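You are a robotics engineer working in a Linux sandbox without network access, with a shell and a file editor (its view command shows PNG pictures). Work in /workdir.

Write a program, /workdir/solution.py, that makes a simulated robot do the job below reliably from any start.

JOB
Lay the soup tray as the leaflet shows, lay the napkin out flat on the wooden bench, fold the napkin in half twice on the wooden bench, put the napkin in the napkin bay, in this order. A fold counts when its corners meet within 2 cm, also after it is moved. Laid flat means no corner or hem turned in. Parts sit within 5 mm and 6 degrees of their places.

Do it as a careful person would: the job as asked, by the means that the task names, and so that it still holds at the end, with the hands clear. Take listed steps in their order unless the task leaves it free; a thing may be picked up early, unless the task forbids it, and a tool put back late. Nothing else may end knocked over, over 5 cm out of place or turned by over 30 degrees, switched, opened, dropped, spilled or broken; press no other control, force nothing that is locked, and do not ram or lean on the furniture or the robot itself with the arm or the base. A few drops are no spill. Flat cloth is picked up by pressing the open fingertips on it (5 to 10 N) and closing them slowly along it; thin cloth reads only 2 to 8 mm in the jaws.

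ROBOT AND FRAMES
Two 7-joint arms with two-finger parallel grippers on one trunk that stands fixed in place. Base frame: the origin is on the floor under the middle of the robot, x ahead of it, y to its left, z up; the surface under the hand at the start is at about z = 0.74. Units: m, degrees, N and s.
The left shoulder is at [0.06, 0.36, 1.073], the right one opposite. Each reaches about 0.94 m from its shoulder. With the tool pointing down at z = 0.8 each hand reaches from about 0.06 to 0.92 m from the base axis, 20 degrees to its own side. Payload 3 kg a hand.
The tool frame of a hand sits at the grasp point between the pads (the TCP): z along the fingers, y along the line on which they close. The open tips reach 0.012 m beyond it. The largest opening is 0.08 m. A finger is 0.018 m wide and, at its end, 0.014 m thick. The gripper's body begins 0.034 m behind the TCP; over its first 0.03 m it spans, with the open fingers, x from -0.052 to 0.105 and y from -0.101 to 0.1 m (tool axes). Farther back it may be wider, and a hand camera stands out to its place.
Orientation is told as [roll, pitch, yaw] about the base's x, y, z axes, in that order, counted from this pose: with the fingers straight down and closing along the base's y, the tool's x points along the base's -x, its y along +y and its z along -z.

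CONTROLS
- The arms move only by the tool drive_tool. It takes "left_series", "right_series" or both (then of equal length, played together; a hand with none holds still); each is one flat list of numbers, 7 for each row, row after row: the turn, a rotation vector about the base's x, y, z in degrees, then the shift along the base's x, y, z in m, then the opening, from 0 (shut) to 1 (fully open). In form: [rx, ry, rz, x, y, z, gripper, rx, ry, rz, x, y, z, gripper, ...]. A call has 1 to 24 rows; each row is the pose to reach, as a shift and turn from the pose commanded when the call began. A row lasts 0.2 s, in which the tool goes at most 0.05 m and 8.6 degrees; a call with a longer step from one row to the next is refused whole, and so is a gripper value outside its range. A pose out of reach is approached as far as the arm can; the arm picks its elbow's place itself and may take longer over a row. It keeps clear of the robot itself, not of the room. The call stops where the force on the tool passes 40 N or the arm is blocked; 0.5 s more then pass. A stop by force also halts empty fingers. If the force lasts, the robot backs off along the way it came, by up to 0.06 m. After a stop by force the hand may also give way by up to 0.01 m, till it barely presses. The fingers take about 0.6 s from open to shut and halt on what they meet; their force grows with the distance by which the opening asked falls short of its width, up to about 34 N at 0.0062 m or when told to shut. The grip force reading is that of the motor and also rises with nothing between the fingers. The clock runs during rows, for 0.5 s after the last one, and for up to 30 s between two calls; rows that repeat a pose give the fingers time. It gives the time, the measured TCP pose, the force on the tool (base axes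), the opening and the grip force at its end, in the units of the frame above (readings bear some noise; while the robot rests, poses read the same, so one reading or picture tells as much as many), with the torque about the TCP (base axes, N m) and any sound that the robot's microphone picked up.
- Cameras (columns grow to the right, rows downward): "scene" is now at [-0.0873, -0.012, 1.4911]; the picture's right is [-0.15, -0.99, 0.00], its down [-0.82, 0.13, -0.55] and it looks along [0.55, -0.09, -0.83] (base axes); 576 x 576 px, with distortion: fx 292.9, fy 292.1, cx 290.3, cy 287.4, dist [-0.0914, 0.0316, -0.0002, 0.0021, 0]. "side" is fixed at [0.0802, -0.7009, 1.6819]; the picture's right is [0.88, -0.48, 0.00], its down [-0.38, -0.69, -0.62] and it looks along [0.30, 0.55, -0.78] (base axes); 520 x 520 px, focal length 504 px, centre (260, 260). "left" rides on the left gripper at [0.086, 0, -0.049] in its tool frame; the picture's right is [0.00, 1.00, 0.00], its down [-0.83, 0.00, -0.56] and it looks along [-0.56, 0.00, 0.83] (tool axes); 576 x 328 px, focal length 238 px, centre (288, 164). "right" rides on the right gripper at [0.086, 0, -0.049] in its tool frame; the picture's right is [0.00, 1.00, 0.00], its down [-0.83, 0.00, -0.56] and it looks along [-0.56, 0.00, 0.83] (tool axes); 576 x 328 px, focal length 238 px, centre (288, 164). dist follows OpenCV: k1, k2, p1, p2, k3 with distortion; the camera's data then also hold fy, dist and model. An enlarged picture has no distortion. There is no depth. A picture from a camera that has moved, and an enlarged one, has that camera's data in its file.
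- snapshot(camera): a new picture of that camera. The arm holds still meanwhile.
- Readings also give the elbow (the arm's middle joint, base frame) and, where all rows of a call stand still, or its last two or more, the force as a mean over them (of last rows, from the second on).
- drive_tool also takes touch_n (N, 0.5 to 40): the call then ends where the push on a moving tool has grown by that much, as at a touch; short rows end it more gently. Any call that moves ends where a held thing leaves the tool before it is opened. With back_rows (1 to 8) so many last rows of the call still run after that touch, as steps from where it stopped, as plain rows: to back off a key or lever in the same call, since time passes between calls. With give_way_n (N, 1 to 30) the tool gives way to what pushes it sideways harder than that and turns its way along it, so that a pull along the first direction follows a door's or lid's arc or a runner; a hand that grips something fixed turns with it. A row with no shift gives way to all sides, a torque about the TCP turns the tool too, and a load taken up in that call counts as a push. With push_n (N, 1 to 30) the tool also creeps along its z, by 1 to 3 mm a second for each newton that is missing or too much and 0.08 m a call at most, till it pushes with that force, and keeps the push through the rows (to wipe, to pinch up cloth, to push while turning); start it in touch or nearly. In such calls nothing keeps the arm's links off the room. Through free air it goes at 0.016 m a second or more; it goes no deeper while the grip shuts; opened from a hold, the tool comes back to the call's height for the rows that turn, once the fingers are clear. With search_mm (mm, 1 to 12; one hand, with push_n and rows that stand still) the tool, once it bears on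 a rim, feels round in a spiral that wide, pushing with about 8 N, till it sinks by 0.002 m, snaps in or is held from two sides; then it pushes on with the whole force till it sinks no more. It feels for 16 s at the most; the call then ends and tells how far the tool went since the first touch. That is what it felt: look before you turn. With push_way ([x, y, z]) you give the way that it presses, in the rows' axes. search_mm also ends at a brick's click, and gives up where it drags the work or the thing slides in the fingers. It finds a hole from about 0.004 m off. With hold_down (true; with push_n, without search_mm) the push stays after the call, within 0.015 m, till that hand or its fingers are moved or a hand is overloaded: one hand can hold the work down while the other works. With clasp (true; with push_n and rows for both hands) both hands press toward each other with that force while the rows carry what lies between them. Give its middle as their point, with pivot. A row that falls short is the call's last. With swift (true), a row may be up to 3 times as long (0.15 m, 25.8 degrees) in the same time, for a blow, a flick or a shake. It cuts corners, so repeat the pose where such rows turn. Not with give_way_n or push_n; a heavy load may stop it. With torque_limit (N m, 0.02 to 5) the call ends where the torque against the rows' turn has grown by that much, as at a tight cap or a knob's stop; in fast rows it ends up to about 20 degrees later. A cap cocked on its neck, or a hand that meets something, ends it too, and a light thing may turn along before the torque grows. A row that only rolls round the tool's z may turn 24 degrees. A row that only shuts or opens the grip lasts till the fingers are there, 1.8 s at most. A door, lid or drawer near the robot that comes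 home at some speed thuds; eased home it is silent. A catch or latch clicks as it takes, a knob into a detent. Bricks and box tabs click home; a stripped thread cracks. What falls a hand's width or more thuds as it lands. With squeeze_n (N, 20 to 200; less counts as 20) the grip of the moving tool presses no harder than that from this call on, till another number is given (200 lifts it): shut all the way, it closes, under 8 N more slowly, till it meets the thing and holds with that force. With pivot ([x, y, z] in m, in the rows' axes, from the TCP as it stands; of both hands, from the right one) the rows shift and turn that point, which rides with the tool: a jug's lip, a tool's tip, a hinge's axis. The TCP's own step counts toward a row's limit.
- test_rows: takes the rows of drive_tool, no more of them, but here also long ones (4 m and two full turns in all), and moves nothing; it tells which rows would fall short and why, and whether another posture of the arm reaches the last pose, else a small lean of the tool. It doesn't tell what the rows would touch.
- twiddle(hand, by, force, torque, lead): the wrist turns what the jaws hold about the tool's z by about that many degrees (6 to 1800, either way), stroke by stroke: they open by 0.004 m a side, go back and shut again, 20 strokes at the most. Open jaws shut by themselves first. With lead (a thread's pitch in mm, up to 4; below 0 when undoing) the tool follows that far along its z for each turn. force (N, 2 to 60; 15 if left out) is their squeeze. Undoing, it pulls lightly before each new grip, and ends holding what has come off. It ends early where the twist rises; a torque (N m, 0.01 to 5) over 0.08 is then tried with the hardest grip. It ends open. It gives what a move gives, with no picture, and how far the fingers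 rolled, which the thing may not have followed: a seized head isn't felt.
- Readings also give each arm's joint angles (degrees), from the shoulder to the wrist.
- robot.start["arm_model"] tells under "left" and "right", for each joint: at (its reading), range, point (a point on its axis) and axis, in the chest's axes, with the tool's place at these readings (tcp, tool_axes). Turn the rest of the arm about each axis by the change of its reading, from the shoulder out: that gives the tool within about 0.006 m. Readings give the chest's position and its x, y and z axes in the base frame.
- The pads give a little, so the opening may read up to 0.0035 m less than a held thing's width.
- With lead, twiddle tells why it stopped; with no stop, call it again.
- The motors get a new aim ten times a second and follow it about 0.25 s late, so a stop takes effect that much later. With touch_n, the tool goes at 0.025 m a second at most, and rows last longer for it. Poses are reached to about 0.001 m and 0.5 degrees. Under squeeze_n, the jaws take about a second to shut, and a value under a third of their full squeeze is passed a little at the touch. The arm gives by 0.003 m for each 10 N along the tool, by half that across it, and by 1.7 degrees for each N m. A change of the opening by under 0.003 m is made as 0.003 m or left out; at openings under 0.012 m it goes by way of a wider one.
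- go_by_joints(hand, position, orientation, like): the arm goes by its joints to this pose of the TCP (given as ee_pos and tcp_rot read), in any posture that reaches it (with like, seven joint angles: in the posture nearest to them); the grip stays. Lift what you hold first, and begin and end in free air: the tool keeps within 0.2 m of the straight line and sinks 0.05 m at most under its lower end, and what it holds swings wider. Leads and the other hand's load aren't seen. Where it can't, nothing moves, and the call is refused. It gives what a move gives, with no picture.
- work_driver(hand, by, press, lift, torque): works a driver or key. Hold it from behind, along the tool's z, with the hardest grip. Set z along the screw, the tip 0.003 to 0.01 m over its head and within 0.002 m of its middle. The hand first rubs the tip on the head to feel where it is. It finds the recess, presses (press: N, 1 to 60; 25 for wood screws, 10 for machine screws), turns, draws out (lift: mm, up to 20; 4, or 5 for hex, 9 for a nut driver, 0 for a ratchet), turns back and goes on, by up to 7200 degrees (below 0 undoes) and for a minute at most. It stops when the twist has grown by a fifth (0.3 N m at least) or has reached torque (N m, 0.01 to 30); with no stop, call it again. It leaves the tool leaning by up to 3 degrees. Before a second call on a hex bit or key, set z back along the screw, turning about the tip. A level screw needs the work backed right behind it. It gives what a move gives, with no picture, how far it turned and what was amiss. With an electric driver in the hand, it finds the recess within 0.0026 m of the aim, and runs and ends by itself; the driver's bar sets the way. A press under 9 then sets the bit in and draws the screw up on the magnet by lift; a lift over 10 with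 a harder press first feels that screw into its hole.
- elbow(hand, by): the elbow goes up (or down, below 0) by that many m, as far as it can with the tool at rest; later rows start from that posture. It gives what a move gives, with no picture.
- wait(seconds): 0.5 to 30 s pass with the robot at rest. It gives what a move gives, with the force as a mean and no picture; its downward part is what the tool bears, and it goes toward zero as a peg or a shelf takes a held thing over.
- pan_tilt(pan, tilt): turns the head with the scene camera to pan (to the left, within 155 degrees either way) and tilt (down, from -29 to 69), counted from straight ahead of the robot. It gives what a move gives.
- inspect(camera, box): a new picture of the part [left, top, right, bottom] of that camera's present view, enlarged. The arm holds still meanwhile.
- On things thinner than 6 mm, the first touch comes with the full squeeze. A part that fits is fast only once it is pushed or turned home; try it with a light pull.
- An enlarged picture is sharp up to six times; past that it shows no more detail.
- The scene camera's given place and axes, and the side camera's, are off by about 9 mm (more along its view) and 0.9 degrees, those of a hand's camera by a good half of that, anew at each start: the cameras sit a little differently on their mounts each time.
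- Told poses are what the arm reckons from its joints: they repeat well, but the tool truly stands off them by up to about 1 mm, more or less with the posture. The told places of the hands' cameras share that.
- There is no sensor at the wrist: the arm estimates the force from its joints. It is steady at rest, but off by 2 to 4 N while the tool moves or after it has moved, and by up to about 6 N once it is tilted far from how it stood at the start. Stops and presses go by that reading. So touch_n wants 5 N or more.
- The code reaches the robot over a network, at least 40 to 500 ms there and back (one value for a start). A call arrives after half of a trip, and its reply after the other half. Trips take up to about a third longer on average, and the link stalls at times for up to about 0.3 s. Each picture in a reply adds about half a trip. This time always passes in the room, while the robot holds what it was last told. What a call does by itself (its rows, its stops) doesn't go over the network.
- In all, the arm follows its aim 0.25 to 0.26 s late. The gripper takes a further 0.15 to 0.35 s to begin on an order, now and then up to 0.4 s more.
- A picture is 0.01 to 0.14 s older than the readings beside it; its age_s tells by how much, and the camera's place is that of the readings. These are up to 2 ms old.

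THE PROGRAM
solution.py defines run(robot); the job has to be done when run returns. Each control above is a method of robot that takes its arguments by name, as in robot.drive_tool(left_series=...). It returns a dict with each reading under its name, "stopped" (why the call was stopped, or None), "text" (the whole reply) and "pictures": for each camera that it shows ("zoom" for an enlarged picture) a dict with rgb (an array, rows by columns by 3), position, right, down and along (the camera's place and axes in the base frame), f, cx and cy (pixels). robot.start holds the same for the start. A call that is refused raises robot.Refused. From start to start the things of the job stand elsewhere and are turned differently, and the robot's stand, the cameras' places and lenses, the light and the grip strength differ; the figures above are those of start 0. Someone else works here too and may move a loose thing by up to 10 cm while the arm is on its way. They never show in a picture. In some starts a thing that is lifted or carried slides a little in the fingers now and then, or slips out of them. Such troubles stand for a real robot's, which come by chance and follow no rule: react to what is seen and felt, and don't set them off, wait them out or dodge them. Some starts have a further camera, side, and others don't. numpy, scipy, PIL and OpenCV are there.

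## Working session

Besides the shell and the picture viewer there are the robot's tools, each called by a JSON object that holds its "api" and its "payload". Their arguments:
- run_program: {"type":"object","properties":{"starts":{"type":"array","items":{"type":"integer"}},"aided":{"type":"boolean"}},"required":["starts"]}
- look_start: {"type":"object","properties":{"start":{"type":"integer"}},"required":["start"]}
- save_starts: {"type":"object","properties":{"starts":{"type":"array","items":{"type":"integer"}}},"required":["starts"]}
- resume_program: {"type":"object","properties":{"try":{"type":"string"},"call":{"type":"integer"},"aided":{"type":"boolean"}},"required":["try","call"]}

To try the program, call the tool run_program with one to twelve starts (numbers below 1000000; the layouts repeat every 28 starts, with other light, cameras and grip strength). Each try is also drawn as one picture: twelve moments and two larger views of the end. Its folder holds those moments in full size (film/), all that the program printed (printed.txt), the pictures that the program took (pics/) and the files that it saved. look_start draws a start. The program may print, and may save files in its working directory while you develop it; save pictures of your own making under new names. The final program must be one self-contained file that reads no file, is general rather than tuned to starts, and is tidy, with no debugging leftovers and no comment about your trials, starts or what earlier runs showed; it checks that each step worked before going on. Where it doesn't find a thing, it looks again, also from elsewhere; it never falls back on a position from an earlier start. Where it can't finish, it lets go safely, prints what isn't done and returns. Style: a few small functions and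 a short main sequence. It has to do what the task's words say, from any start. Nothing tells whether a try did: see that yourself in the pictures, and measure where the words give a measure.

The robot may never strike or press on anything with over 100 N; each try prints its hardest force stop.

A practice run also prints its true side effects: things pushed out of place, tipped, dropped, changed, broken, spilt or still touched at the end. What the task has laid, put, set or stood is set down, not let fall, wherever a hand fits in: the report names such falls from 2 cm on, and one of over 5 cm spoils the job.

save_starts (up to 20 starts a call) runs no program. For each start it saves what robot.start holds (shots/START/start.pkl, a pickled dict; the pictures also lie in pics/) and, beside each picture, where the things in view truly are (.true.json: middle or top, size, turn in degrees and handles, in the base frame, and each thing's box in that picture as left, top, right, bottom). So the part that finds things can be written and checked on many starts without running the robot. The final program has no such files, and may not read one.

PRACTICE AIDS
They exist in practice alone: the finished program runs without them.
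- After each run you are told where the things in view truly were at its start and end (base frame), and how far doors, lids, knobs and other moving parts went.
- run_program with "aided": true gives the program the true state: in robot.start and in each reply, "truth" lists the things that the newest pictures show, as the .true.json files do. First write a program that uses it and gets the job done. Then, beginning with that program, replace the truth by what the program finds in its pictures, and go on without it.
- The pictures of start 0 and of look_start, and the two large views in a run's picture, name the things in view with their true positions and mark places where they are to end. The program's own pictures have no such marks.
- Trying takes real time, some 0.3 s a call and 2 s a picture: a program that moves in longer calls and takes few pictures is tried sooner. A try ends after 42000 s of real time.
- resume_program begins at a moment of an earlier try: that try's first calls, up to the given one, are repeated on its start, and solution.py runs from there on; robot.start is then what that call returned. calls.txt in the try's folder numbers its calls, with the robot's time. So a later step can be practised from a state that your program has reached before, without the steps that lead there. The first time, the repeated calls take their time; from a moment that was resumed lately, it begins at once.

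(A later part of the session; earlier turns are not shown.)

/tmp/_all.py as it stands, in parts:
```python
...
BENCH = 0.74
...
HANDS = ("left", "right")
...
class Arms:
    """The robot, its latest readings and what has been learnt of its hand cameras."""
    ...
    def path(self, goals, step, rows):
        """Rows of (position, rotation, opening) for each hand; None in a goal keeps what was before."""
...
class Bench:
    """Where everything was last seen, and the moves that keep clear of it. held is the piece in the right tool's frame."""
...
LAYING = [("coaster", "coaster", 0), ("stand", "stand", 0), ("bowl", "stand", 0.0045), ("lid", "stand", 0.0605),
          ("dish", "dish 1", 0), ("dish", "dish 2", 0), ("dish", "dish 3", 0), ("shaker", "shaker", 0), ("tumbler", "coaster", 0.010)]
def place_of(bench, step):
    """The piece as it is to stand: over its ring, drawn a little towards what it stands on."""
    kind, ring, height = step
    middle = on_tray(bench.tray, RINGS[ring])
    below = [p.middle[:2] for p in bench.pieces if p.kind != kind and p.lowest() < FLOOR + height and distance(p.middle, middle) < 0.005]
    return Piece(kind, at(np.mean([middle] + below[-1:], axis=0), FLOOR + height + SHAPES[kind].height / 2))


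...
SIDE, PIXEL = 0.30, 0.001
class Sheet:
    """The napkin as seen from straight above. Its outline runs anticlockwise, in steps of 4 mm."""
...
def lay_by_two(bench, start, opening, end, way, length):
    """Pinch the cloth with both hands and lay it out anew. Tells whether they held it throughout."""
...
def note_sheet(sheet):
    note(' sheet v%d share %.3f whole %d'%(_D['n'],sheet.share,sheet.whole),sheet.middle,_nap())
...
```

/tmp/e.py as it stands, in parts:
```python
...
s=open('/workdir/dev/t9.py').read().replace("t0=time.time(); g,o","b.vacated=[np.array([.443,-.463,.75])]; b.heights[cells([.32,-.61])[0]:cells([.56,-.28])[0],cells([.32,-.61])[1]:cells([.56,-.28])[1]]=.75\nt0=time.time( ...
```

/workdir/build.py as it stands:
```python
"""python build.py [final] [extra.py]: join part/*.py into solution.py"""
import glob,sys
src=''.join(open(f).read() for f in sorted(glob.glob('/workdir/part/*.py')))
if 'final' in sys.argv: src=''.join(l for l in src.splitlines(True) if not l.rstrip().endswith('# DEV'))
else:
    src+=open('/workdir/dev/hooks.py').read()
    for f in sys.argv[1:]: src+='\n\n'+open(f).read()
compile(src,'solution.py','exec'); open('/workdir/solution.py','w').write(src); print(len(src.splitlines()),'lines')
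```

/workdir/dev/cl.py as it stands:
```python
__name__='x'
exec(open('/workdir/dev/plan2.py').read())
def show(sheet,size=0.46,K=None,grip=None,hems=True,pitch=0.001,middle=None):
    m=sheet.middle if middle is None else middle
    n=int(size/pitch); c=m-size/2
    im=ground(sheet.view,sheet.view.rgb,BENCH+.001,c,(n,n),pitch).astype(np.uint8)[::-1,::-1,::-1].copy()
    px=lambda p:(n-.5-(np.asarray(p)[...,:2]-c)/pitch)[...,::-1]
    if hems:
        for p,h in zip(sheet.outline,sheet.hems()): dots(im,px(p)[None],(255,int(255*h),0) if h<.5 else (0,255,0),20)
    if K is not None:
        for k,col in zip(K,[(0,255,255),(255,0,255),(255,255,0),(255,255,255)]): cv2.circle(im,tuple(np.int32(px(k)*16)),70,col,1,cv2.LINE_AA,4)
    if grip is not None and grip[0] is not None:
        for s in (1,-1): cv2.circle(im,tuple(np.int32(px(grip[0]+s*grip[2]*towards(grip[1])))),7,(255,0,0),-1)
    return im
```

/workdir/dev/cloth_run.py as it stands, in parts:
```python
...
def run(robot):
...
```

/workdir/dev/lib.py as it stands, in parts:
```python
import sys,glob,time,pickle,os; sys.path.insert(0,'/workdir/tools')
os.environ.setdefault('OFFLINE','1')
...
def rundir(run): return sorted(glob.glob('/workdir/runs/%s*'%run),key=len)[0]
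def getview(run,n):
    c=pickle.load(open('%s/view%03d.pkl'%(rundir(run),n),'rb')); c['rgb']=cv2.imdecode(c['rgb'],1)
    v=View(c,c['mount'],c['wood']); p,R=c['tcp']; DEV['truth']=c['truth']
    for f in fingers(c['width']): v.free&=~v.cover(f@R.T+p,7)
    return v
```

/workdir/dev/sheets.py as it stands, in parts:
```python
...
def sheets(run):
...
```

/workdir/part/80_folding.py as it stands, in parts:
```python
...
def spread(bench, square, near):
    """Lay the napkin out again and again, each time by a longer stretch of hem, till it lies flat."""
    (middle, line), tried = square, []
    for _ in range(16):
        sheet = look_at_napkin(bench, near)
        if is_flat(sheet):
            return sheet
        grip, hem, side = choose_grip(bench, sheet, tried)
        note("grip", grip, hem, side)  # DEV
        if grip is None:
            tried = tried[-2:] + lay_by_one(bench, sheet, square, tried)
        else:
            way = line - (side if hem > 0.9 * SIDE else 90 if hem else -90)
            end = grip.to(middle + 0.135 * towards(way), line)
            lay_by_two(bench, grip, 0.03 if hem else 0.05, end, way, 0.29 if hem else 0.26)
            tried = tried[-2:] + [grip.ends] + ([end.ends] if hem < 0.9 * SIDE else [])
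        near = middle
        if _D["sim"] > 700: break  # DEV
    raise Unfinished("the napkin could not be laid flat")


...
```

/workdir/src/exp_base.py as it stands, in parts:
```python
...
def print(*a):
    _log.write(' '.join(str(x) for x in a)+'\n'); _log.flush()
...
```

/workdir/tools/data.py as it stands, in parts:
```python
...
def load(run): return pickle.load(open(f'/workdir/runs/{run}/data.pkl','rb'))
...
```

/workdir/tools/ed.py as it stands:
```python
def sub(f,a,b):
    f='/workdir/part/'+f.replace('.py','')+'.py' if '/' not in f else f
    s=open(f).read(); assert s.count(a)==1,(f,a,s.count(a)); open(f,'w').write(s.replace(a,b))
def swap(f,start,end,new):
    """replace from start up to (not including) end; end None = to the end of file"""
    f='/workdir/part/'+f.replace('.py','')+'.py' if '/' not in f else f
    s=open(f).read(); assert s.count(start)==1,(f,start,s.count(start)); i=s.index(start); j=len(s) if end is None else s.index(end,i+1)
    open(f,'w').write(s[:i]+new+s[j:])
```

View /workdir/view/a.png

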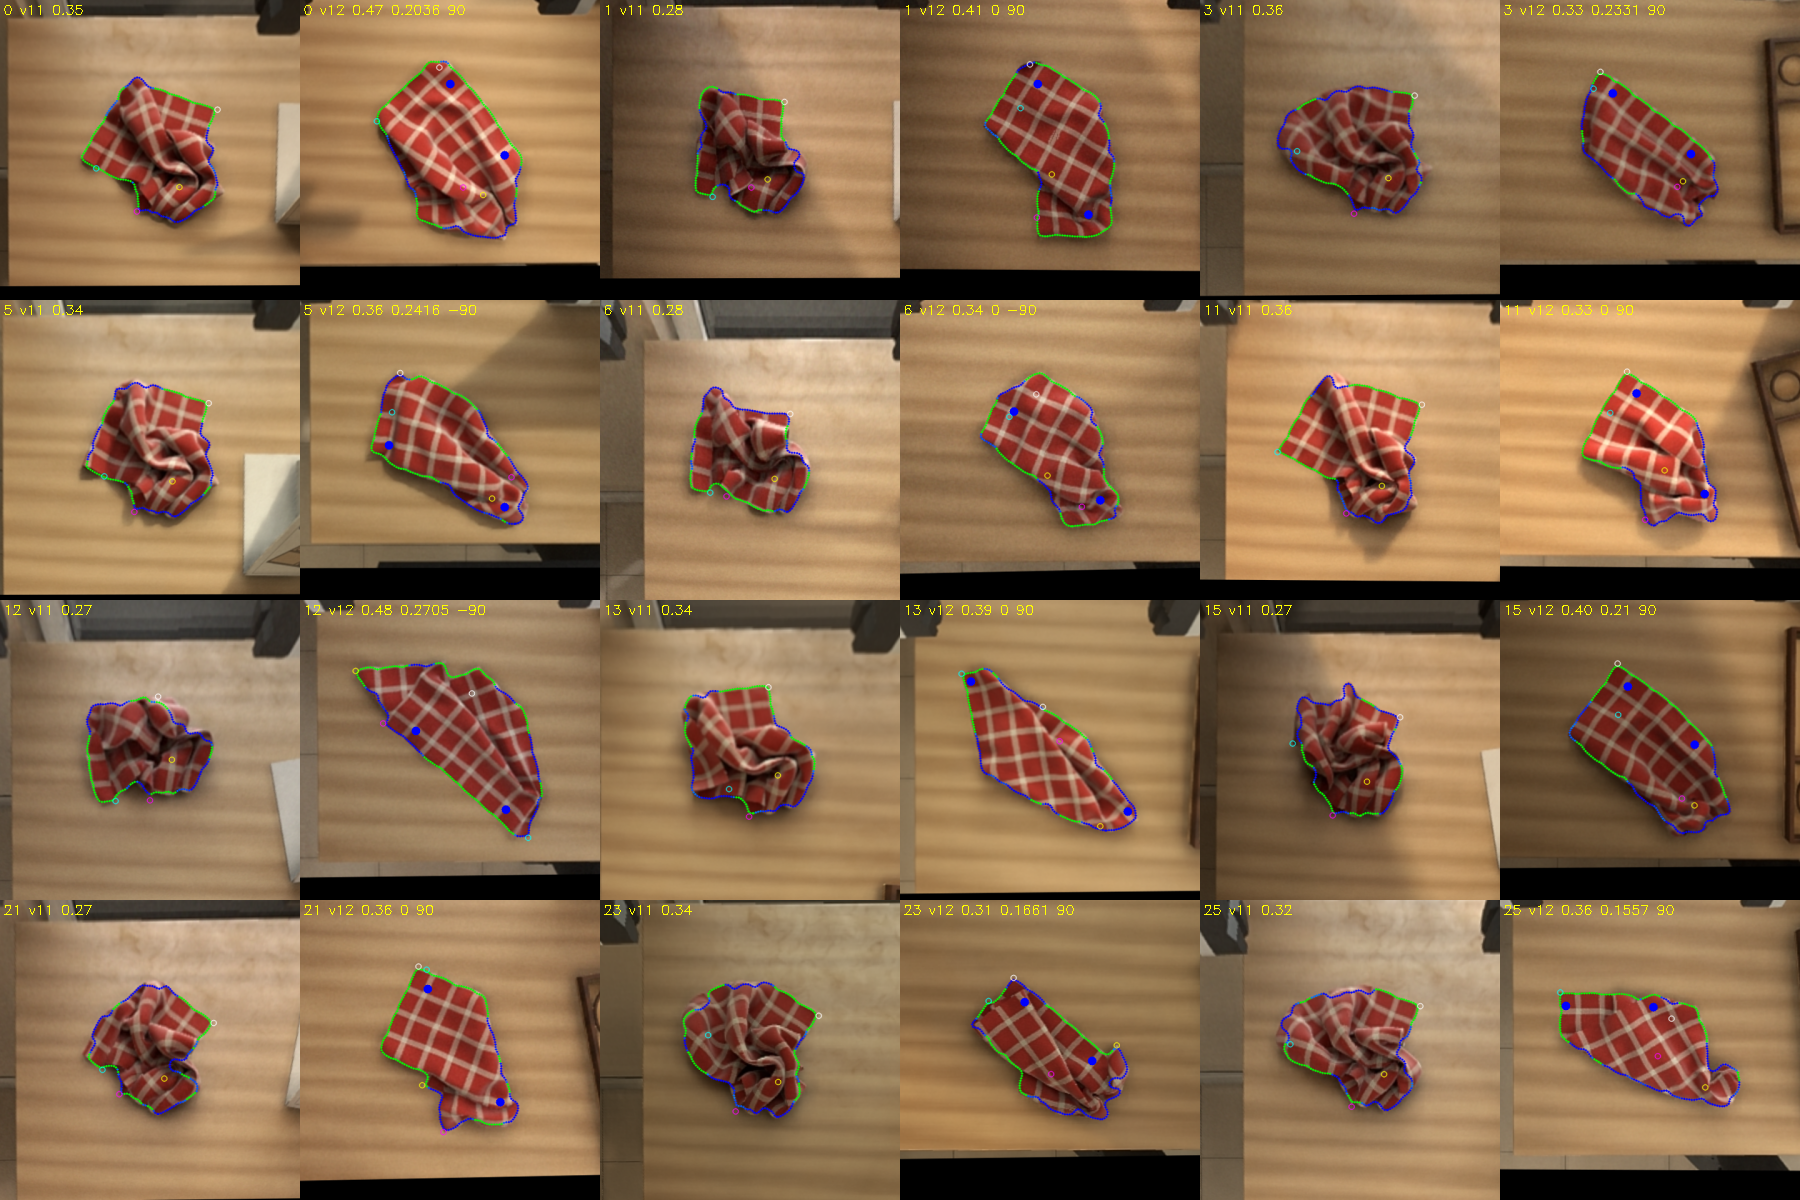

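```bash
cd /workdir && for s in 0 3 15 23 25; do echo == $s; grep -B4 -A4 -E "pinch again" runs/046_start$s/log.txt | cut -c1-300; done; for s in 0 6; do grep -B7 -A3 "left the tool" runs/046_start$s/log.txt | cut -c1-330; done
```

```text
== 0
repose right [0.3696 0.2215 0.913] (60.3 25 2.2 112.9 -14.6 29.3 37)
  go t=94.7 r=311   (l [0.515 0.3313 0.7624] [0 -14.9 -142.9] err 0.6 [-0.6 -1.4 -0.2] 0.0298 0) (r [0.4099 0.2519 0.7636] [0 -15.2 37.1] err 0.8 [0.1 0.1 -0.2] 0.0305 0)
  go t=98.8 r=343  {'push_n': 6} (l [0.5134 0.3292 0.7551] [0.2 -14.9 -143] err 7.8 [1.8 -2.3 9.1] 0.011 0) (r [0.4123 0.2545 0.7552] [0 -15.5 37] err 9.1 [-1 0.8 4.9] 0.0023 4)
  go t=100.0 r=352   (l [0.5132 0.3291 0.7551] [0.3 -14.7 -143] err 1 [1.2 -0.5 6.4] 0 26.8) (r [0.4121 0.2539 0.7549] [0.2 -15.1 37] err 1.4 [0.6 0.1 3.4] 0.0017 33.9)
pinch again (left)
  go t=102.1 r=367   (l [0.5138 0.3316 0.7615] [-0.4 -15 -142.8] err 1.9 [0.9 -1.3 -1.2] 0.044 0.1)
  go t=105.5 r=393  {'push_n': 6} (l [0.5129 0.3306 0.755] [-0.1 -15.2 -142.9] err 6.6 [-0.3 -0.1 6.4] 0.0066 1.3)
  go t=106.6 r=402   (l [0.5128 0.3306 0.755] [-0.2 -15.2 -142.9] err 1 [0.1 0.1 4] 0.0022 30.5)
  pinched (0.0022 0.0017) NAP open 0.43 top 0.787 d [47, 175, 145, 213, 217, 195] K [[346, 269, 741], [354, 315, 744], [461, 453, 741], [547, 337, 755]]
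== 3
repose right [0.4249 0.1834 0.913] (41.5 24.8 14.7 115.2 -15.3 26.5 14.7)
  go t=98.1 r=338   (l [0.5456 0.339 0.7629] [0.1 -15.4 -128.1] err 0.3 [0.4 1.4 -0.3] 0.0296 0.3) (r [0.4555 0.2237 0.763] [0.1 -15 52.3] err 0.8 [-1.4 1.2 -0.3] 0.0303 0.1)
  go t=103.0 r=375  {'push_n': 6} (l [0.5447 0.3374 0.7565] [0.2 -15.2 -128.3] err 6.7 [0.5 -0.3 6.9] 0.0082 0) (r [0.4576 0.227 0.7546] [0.2 -15.4 52.1] err 9.3 [-0.8 1 8] 0.0078 0.1)
  go t=104.2 r=384   (l [0.5442 0.3373 0.7565] [0.2 -15 -127.8] err 1.1 [-0.6 0.9 4.8] 0 5.5) (r [0.4576 0.2266 0.7546] [0.4 -15.2 52.1] err 1.1 [0 2.2 6.1] 0.0014 25.3)
pinch again (left)
  go t=106.5 r=401   (l [0.5449 0.339 0.7611] [-0.1 -15.3 -127.8] err 2 [1.5 0 -0.6] 0.0439 0.1)
  go t=111.5 r=436  {'push_n': 6} (l [0.5443 0.3375 0.7565] [-0.1 -15 -128.1] err 4.9 [-0.9 -0.8 7.3] 0.0068 1.2)
  go t=112.7 r=444   (l [0.5444 0.3374 0.7566] [-0.4 -15.2 -128] err 0.9 [1.4 -0.6 3.1] 0.0017 41.9)
  pinched (0.0017 0.0014) NAP open 0.33 top 0.777 d [14, 208, 28, 212, 207, 215] K [[409, 231, 741], [399, 241, 742], [561, 371, 745], [582, 353, 741]]
== 15
repose right [0.3835 0.2395 0.913] (62.2 28 -0.4 108.6 -6.3 29.1 18)
  go t=94.7 r=304   (l [0.5014 0.3766 0.7626] [0.3 -15.1 -131] err 1 [0 0.3 0.4] 0.0297 0.1) (r [0.4163 0.2772 0.7633] [0 -14.8 49] err 0.3 [-1.1 1.1 -1.2] 0.0297 0)
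  go t=98.8 r=333  {'push_n': 6} (l [0.5004 0.3747 0.7553] [0.1 -15 -131.1] err 7.6 [-0.5 0 5.2] 0.0084 0) (r [0.4193 0.281 0.7556] [-0.1 -15.2 49] err 9.1 [0.3 1.1 6.9] 0.0065 2.1)
  go t=100.0 r=342   (l [0.5008 0.3748 0.7554] [0.1 -15 -131.1] err 1 [-1 -0.8 3.7] 0 5) (r [0.4191 0.2812 0.7556] [-0.1 -15.4 49] err 1 [1.6 2.5 5.5] 0.002 21.8)
pinch again (left)
  go t=102.0 r=357   (l [0.5018 0.3759 0.7621] [0.1 -15 -131.1] err 1.1 [-0.7 -0.5 -2.4] 0.044 0.1)
  go t=112.1 r=430  {'push_n': 6} (l [0.5007 0.3745 0.7554] [0.1 -14.9 -131.1] err 6.9 [0.2 -1.6 5.6] 0.0076 1.1)
  go t=113.3 r=439   (l [0.5013 0.3745 0.7561] [0.3 -14.8 -131.1] err 0.7 [0.4 -0.2 5.9] 0.003 30.9)
  pinched (0.003 0.002) NAP open 0.37 top 0.789 d [25, 168, 74, 241, 188, 225] K [[323, 269, 741], [328, 294, 741], [461, 396, 741], [533, 387, 754]]
== 23
repose right [0.3958 0.1865 0.913] (43.6 23 14.8 117.9 -16.9 25.8 21.8)
  go t=99.9 r=347   (l [0.5148 0.3229 0.7622] [0.2 -15.3 -131.5] err 1.2 [-1.2 -0.9 1.2] 0.0296 0.1) (r [0.4282 0.2241 0.7629] [-0.3 -15.1 49.1] err 0.5 [-0.5 -0.4 1.7] 0.03 0.1)
  go t=103.9 r=384  {'push_n': 6} (l [0.5144 0.3219 0.7563] [0.1 -14.7 -131.4] err 6 [-1.2 -2.5 6.6] 0.0086 0.1) (r [0.4303 0.2263 0.7553] [-0.4 -15.1 48.9] err 8.2 [-0.2 -0.6 7.3] 0.0074 0.1)
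  go t=105.2 r=395   (l [0.5142 0.3216 0.7564] [0.1 -15.1 -131.5] err 1 [-2.2 -3.1 3.8] 0.002 38.2) (r [0.4302 0.2266 0.7553] [-0.3 -15.1 48.9] err 1 [-1.2 -0.7 6] 0 12.7)
pinch again (right)
  go t=107.6 r=415   (r [0.4286 0.2238 0.7617] [-0.3 -15.1 48.9] err 1.3 [0.9 -0.2 1.7] 0.0441 0.1)
  go t=112.2 r=457  {'push_n': 6} (r [0.4304 0.2257 0.7554] [-0.2 -15 49.1] err 6.8 [0 -0.1 5.1] 0.0074 0.1)
  go t=113.5 r=466   (r [0.4305 0.2261 0.7553] [-0.1 -15 49.1] err 1.2 [0.1 -0.3 3.7] 0.0016 24.9)
  pinched (0.002 0.0016) NAP open 0.33 top 0.783 d [141, 154, 54, 223, 242, 168] K [[441, 155, 742], [402, 290, 740], [526, 382, 741], [562, 342, 741]]
== 25
repose right [0.5181 0.2687 0.913] (45.3 45.5 9.8 78.3 3.1 44.7 -39.6)
  go t=95.1 r=347   (l [0.5215 0.4471 0.7631] [0.1 -14.9 -91.2] err 0.8 [-0.4 -0.7 0.3] 0.0298 0.1) (r [0.519 0.3184 0.7624] [0 -15.2 89.2] err 0.7 [-2.5 0.8 1.1] 0.0301 0.1)
  go t=99.5 r=383  {'push_n': 6} (l [0.5219 0.4453 0.7553] [0.2 -14.7 -91.2] err 8 [-0.8 -0.6 7.5] 0.0109 11) (r [0.5194 0.3222 0.7565] [0.1 -14.8 89.3] err 7 [-0.5 -1.2 5.6] 0.0067 1.2)
  go t=100.7 r=394   (l [0.5215 0.4452 0.7553] [0.2 -14.6 -91.2] err 1.1 [0.8 0.2 4.8] 0.0098 19.1) (r [0.5194 0.3222 0.7565] [0.1 -14.9 89.3] err 1 [-0.9 -1 5.2] 0 11.1)
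pinch again (right)
  go t=102.5 r=409   (r [0.5189 0.3177 0.7607] [-0.4 -15 88.9] err 2.5 [-0.1 0.4 1.4] 0.0439 0)
  go t=106.4 r=443  {'push_n': 6} (r [0.5183 0.3193 0.7566] [0 -14.9 88.8] err 4.4 [-1.5 2 6.9] 0.0023 2.7)
  go t=107.6 r=453   (r [0.5183 0.319 0.7567] [0.1 -14.9 88.8] err 0.9 [-1.6 2.4 5.4] 0.002 23.6)
  pinched (0.0098 0.002) NAP open 0.33 top 0.787 d [92, 169, 184, 118, 259, 59] K [[402, 234, 744], [459, 306, 741], [524, 462, 740], [511, 278, 740]]
 sheet v11 share 0.353 whole 1 [0.8134 0.3611] NAP open 0.35 top 0.789 d [78, 95, 216, 138, 137, 208] K [[754, 314, 741], [715, 382, 741], [784, 447, 750], [878, 253, 741]]
flat? 0.3535 [0] [1] 0.5588
grip None 0 0
by one [0.732 0.3124 0.763] 0
  go t=59.8 r=133   (l [0.7319 0.3136 0.9125] [-0.1 0.1 -120.1] err 1.3 [-0.8 -1.5 -0.2] 0.04 0)
repose left [0.732 0.3124 0.913] (-0.8 31.9 5.6 97.4 -4 50.9 -113.5)
  go t=62.3 r=141   (l [0.7315 0.3123 0.7629] [-0.1 0.1 -119.9] err 0.5 [0.1 1.1 0.4] 0.04 0.1)
  go t=66.5 r=175 stopped in row 12 (left hand): the held thing left the tool; the commanded pose is now the measured one {'push_n': 6} (l [0.7329 0.3125 0.7549] [0.4 -0.1 -120.1] err 8.1 [0.3 0.2 1] 0.0064 0.5)
  go t=67.7 r=185   (l [0.7327 0.3125 0.7553] [0.4 -0.1 -120.1] err 0.6 [-0.1 0.4 0.1] 0.0025 20.6)
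  go t=70.2 r=207   (l [0.6494 0.3284 1.163] [-0.2 -0.1 -120] err 0.8 [0.9 0.2 -1] 0.0025 20.9)
  go t=73.0 r=228   (l [0.6342 0.4966 1.151] [0.3 0 -53] err 1 [1.1 0.4 -1.2] 0.0024 20.7)
 sheet v11 share 0.277 whole 1 [0.8512 0.4185] NAP open 0.26 top 0.807 d [91, 47, 180, 107, 105, 171] K [[805, 379, 741], [777, 456, 780], [783, 482, 741], [909, 354, 741]]
flat? 0.2768 [0] [1] 0.4254
grip None 0 0
by one [0.7854 0.3681 0.763] 0
  go t=59.2 r=142   (l [0.7856 0.3688 0.9133] [-0.1 15 -119.9] err 0.8 [0.6 0.4 0.6] 0.04 0)
repose left [0.7854 0.3681 0.913] (10.7 38 -11.1 90.2 -8.6 45.6 -112.2)
  go t=62.1 r=153   (l [0.7855 0.3681 0.7632] [-0.2 15.2 -119.8] err 0.2 [2.1 -0.1 -1.3] 0.04 0.1)
  go t=67.1 r=197 stopped in row 12 (left hand): the held thing left the tool; the commanded pose is now the measured one {'push_n': 6} (l [0.7878 0.3706 0.7575] [0.3 15.1 -119.7] err 6.6 [2.1 0.8 0.9] 0.0086 0.1)
  go t=68.8 r=213   (l [0.7875 0.3707 0.7578] [0.3 15.1 -119.7] err 0.8 [2.4 0.1 0] 0.0026 22.7)
  go t=71.6 r=240   (l [0.6889 0.3655 1.163] [0.1 14.8 -119.8] err 0.5 [1.2 -0.1 -1.6] 0.0026 23.3)
  go t=74.4 r=264   (l [0.6378 0.4921 1.149] [-0.4 0.3 -53.6] err 0.6 [0.4 -0.7 -0.5] 0.0024 23.5)
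```

```bash
cd /workdir && python - <<'EOF'
import sys; sys.path.insert(0,'/workdir/tools')
from ed import *
sub('80_folding','lay_by_two(bench, grip, 0.03 if hem else 0.05, end,','lay_by_two(bench, grip, 0.032 if hem > 0.9 * SIDE else 0.046, end,')
EOF
cat > dev/mock.py <<'EOF'
"""mock.py RUN [extra.py]: run the cloth steps on a kinematic stand-in that replays RUN's napkin views"""
import sys; ARGS=sys.argv[1:]; sys.argv=sys.argv[:1]
import os; os.environ['OFFLINE']=os.environ.get('V','0')
exec(open('/workdir/dev/sheets.py').read())
class Mock:
    class Refused(Exception): pass
    def __init__(self,s):
        self.start=pickle.load(open('/workdir/shots/%d/start.pkl'%s,'rb')); self.s=dict(self.start); self.s['stopped']=None; self.n=0
    def drive_tool(self,**k):
        self.n+=1
        for h in HANDS:
            if h+'_series' in k:
                r=np.array(k[h+'_series']).reshape(-1,7); assert 1<=len(r)<=24
                d=np.diff(np.vstack([np.zeros(7),r]),axis=0); assert np.linalg.norm(d[:,3:6],axis=1).max()<=0.05,d
                R=Rot.from_rotvec(np.vstack([np.zeros(3),r[:,:3]]),degrees=True); assert np.degrees((R[1:]*R[:-1].inv()).magnitude()).max()<=8.6
                self.s[h+'_ee_pos']=list(np.array(self.s[h+'_ee_pos'])+r[-1,3:6])
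                self.s[h+'_tcp_rot']=list((R[-1]*Rot.from_euler('xyz',self.s[h+'_tcp_rot'],degrees=True)).as_euler('xyz',degrees=True))
                self.s[h+'_gripper_width']=max(0.002,r[-1,6]*.08); self.s[h+'_grip_force']=30*(r[-1,6]==0)
                self.s['time_s']+=len(r)*.2/2+.3
        return dict(self.s)
    def go_by_joints(self,hand,position,orientation,like):
        self.s[hand+'_ee_pos'],self.s[hand+'_tcp_rot']=position,orientation; return dict(self.s)
    def snapshot(self,camera): return dict(self.s,truth=DEV['truth'])
    def pan_tilt(self,**k): return dict(self.s)
    def wait(self,**k): return dict(self.s)
RUN=ARGS[0]; S=int(RUN.split('start')[1])%28
for f in ARGS[1:]: exec(open(f).read())
_seq=[d for d in sheets(RUN) if d['share']>0.06]
def look_at_napkin(bench,xy,span=0.42):
    d=_seq.pop(0) if len(_seq)>1 else _seq[0]
    sh=Sheet(getview(RUN,d['n']),d['mid'],BENCH+.001); note_sheet(sh); return sh
def setup(robot):
    bench=Bench(Arms(robot)); b=pickle.load(open(rundir(RUN)+'/bench.pkl','rb'))
    bench.tray,bench.leaflet,bench.front,bench.left=b['tray'],b['leaflet'],b['front'],b['left']
    for step in LAYING: bench.pieces.append(place_of(bench,step))
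    return bench
_note=note
def note(*a):
    if a and a[0] in('CRASH','UNFINISHED'): print(*a)
    else: _note(*a)
r=Mock(S); t=time.time(); run(r); print('ok',r.n,'calls',round(time.time()-t),'s; views left',len(_seq))
EOF
python dev/mock.py 044_start13 dev/cloth_run.py; python dev/mock.py 044_start0 dev/cloth_run.py; python build.py dev/cloth_run.py
```

```text
ok 82 calls 6 s; views left 1
UNFINISHED the napkin could not be laid flat
ok 174 calls 13 s; views left 1
1650 lines
```

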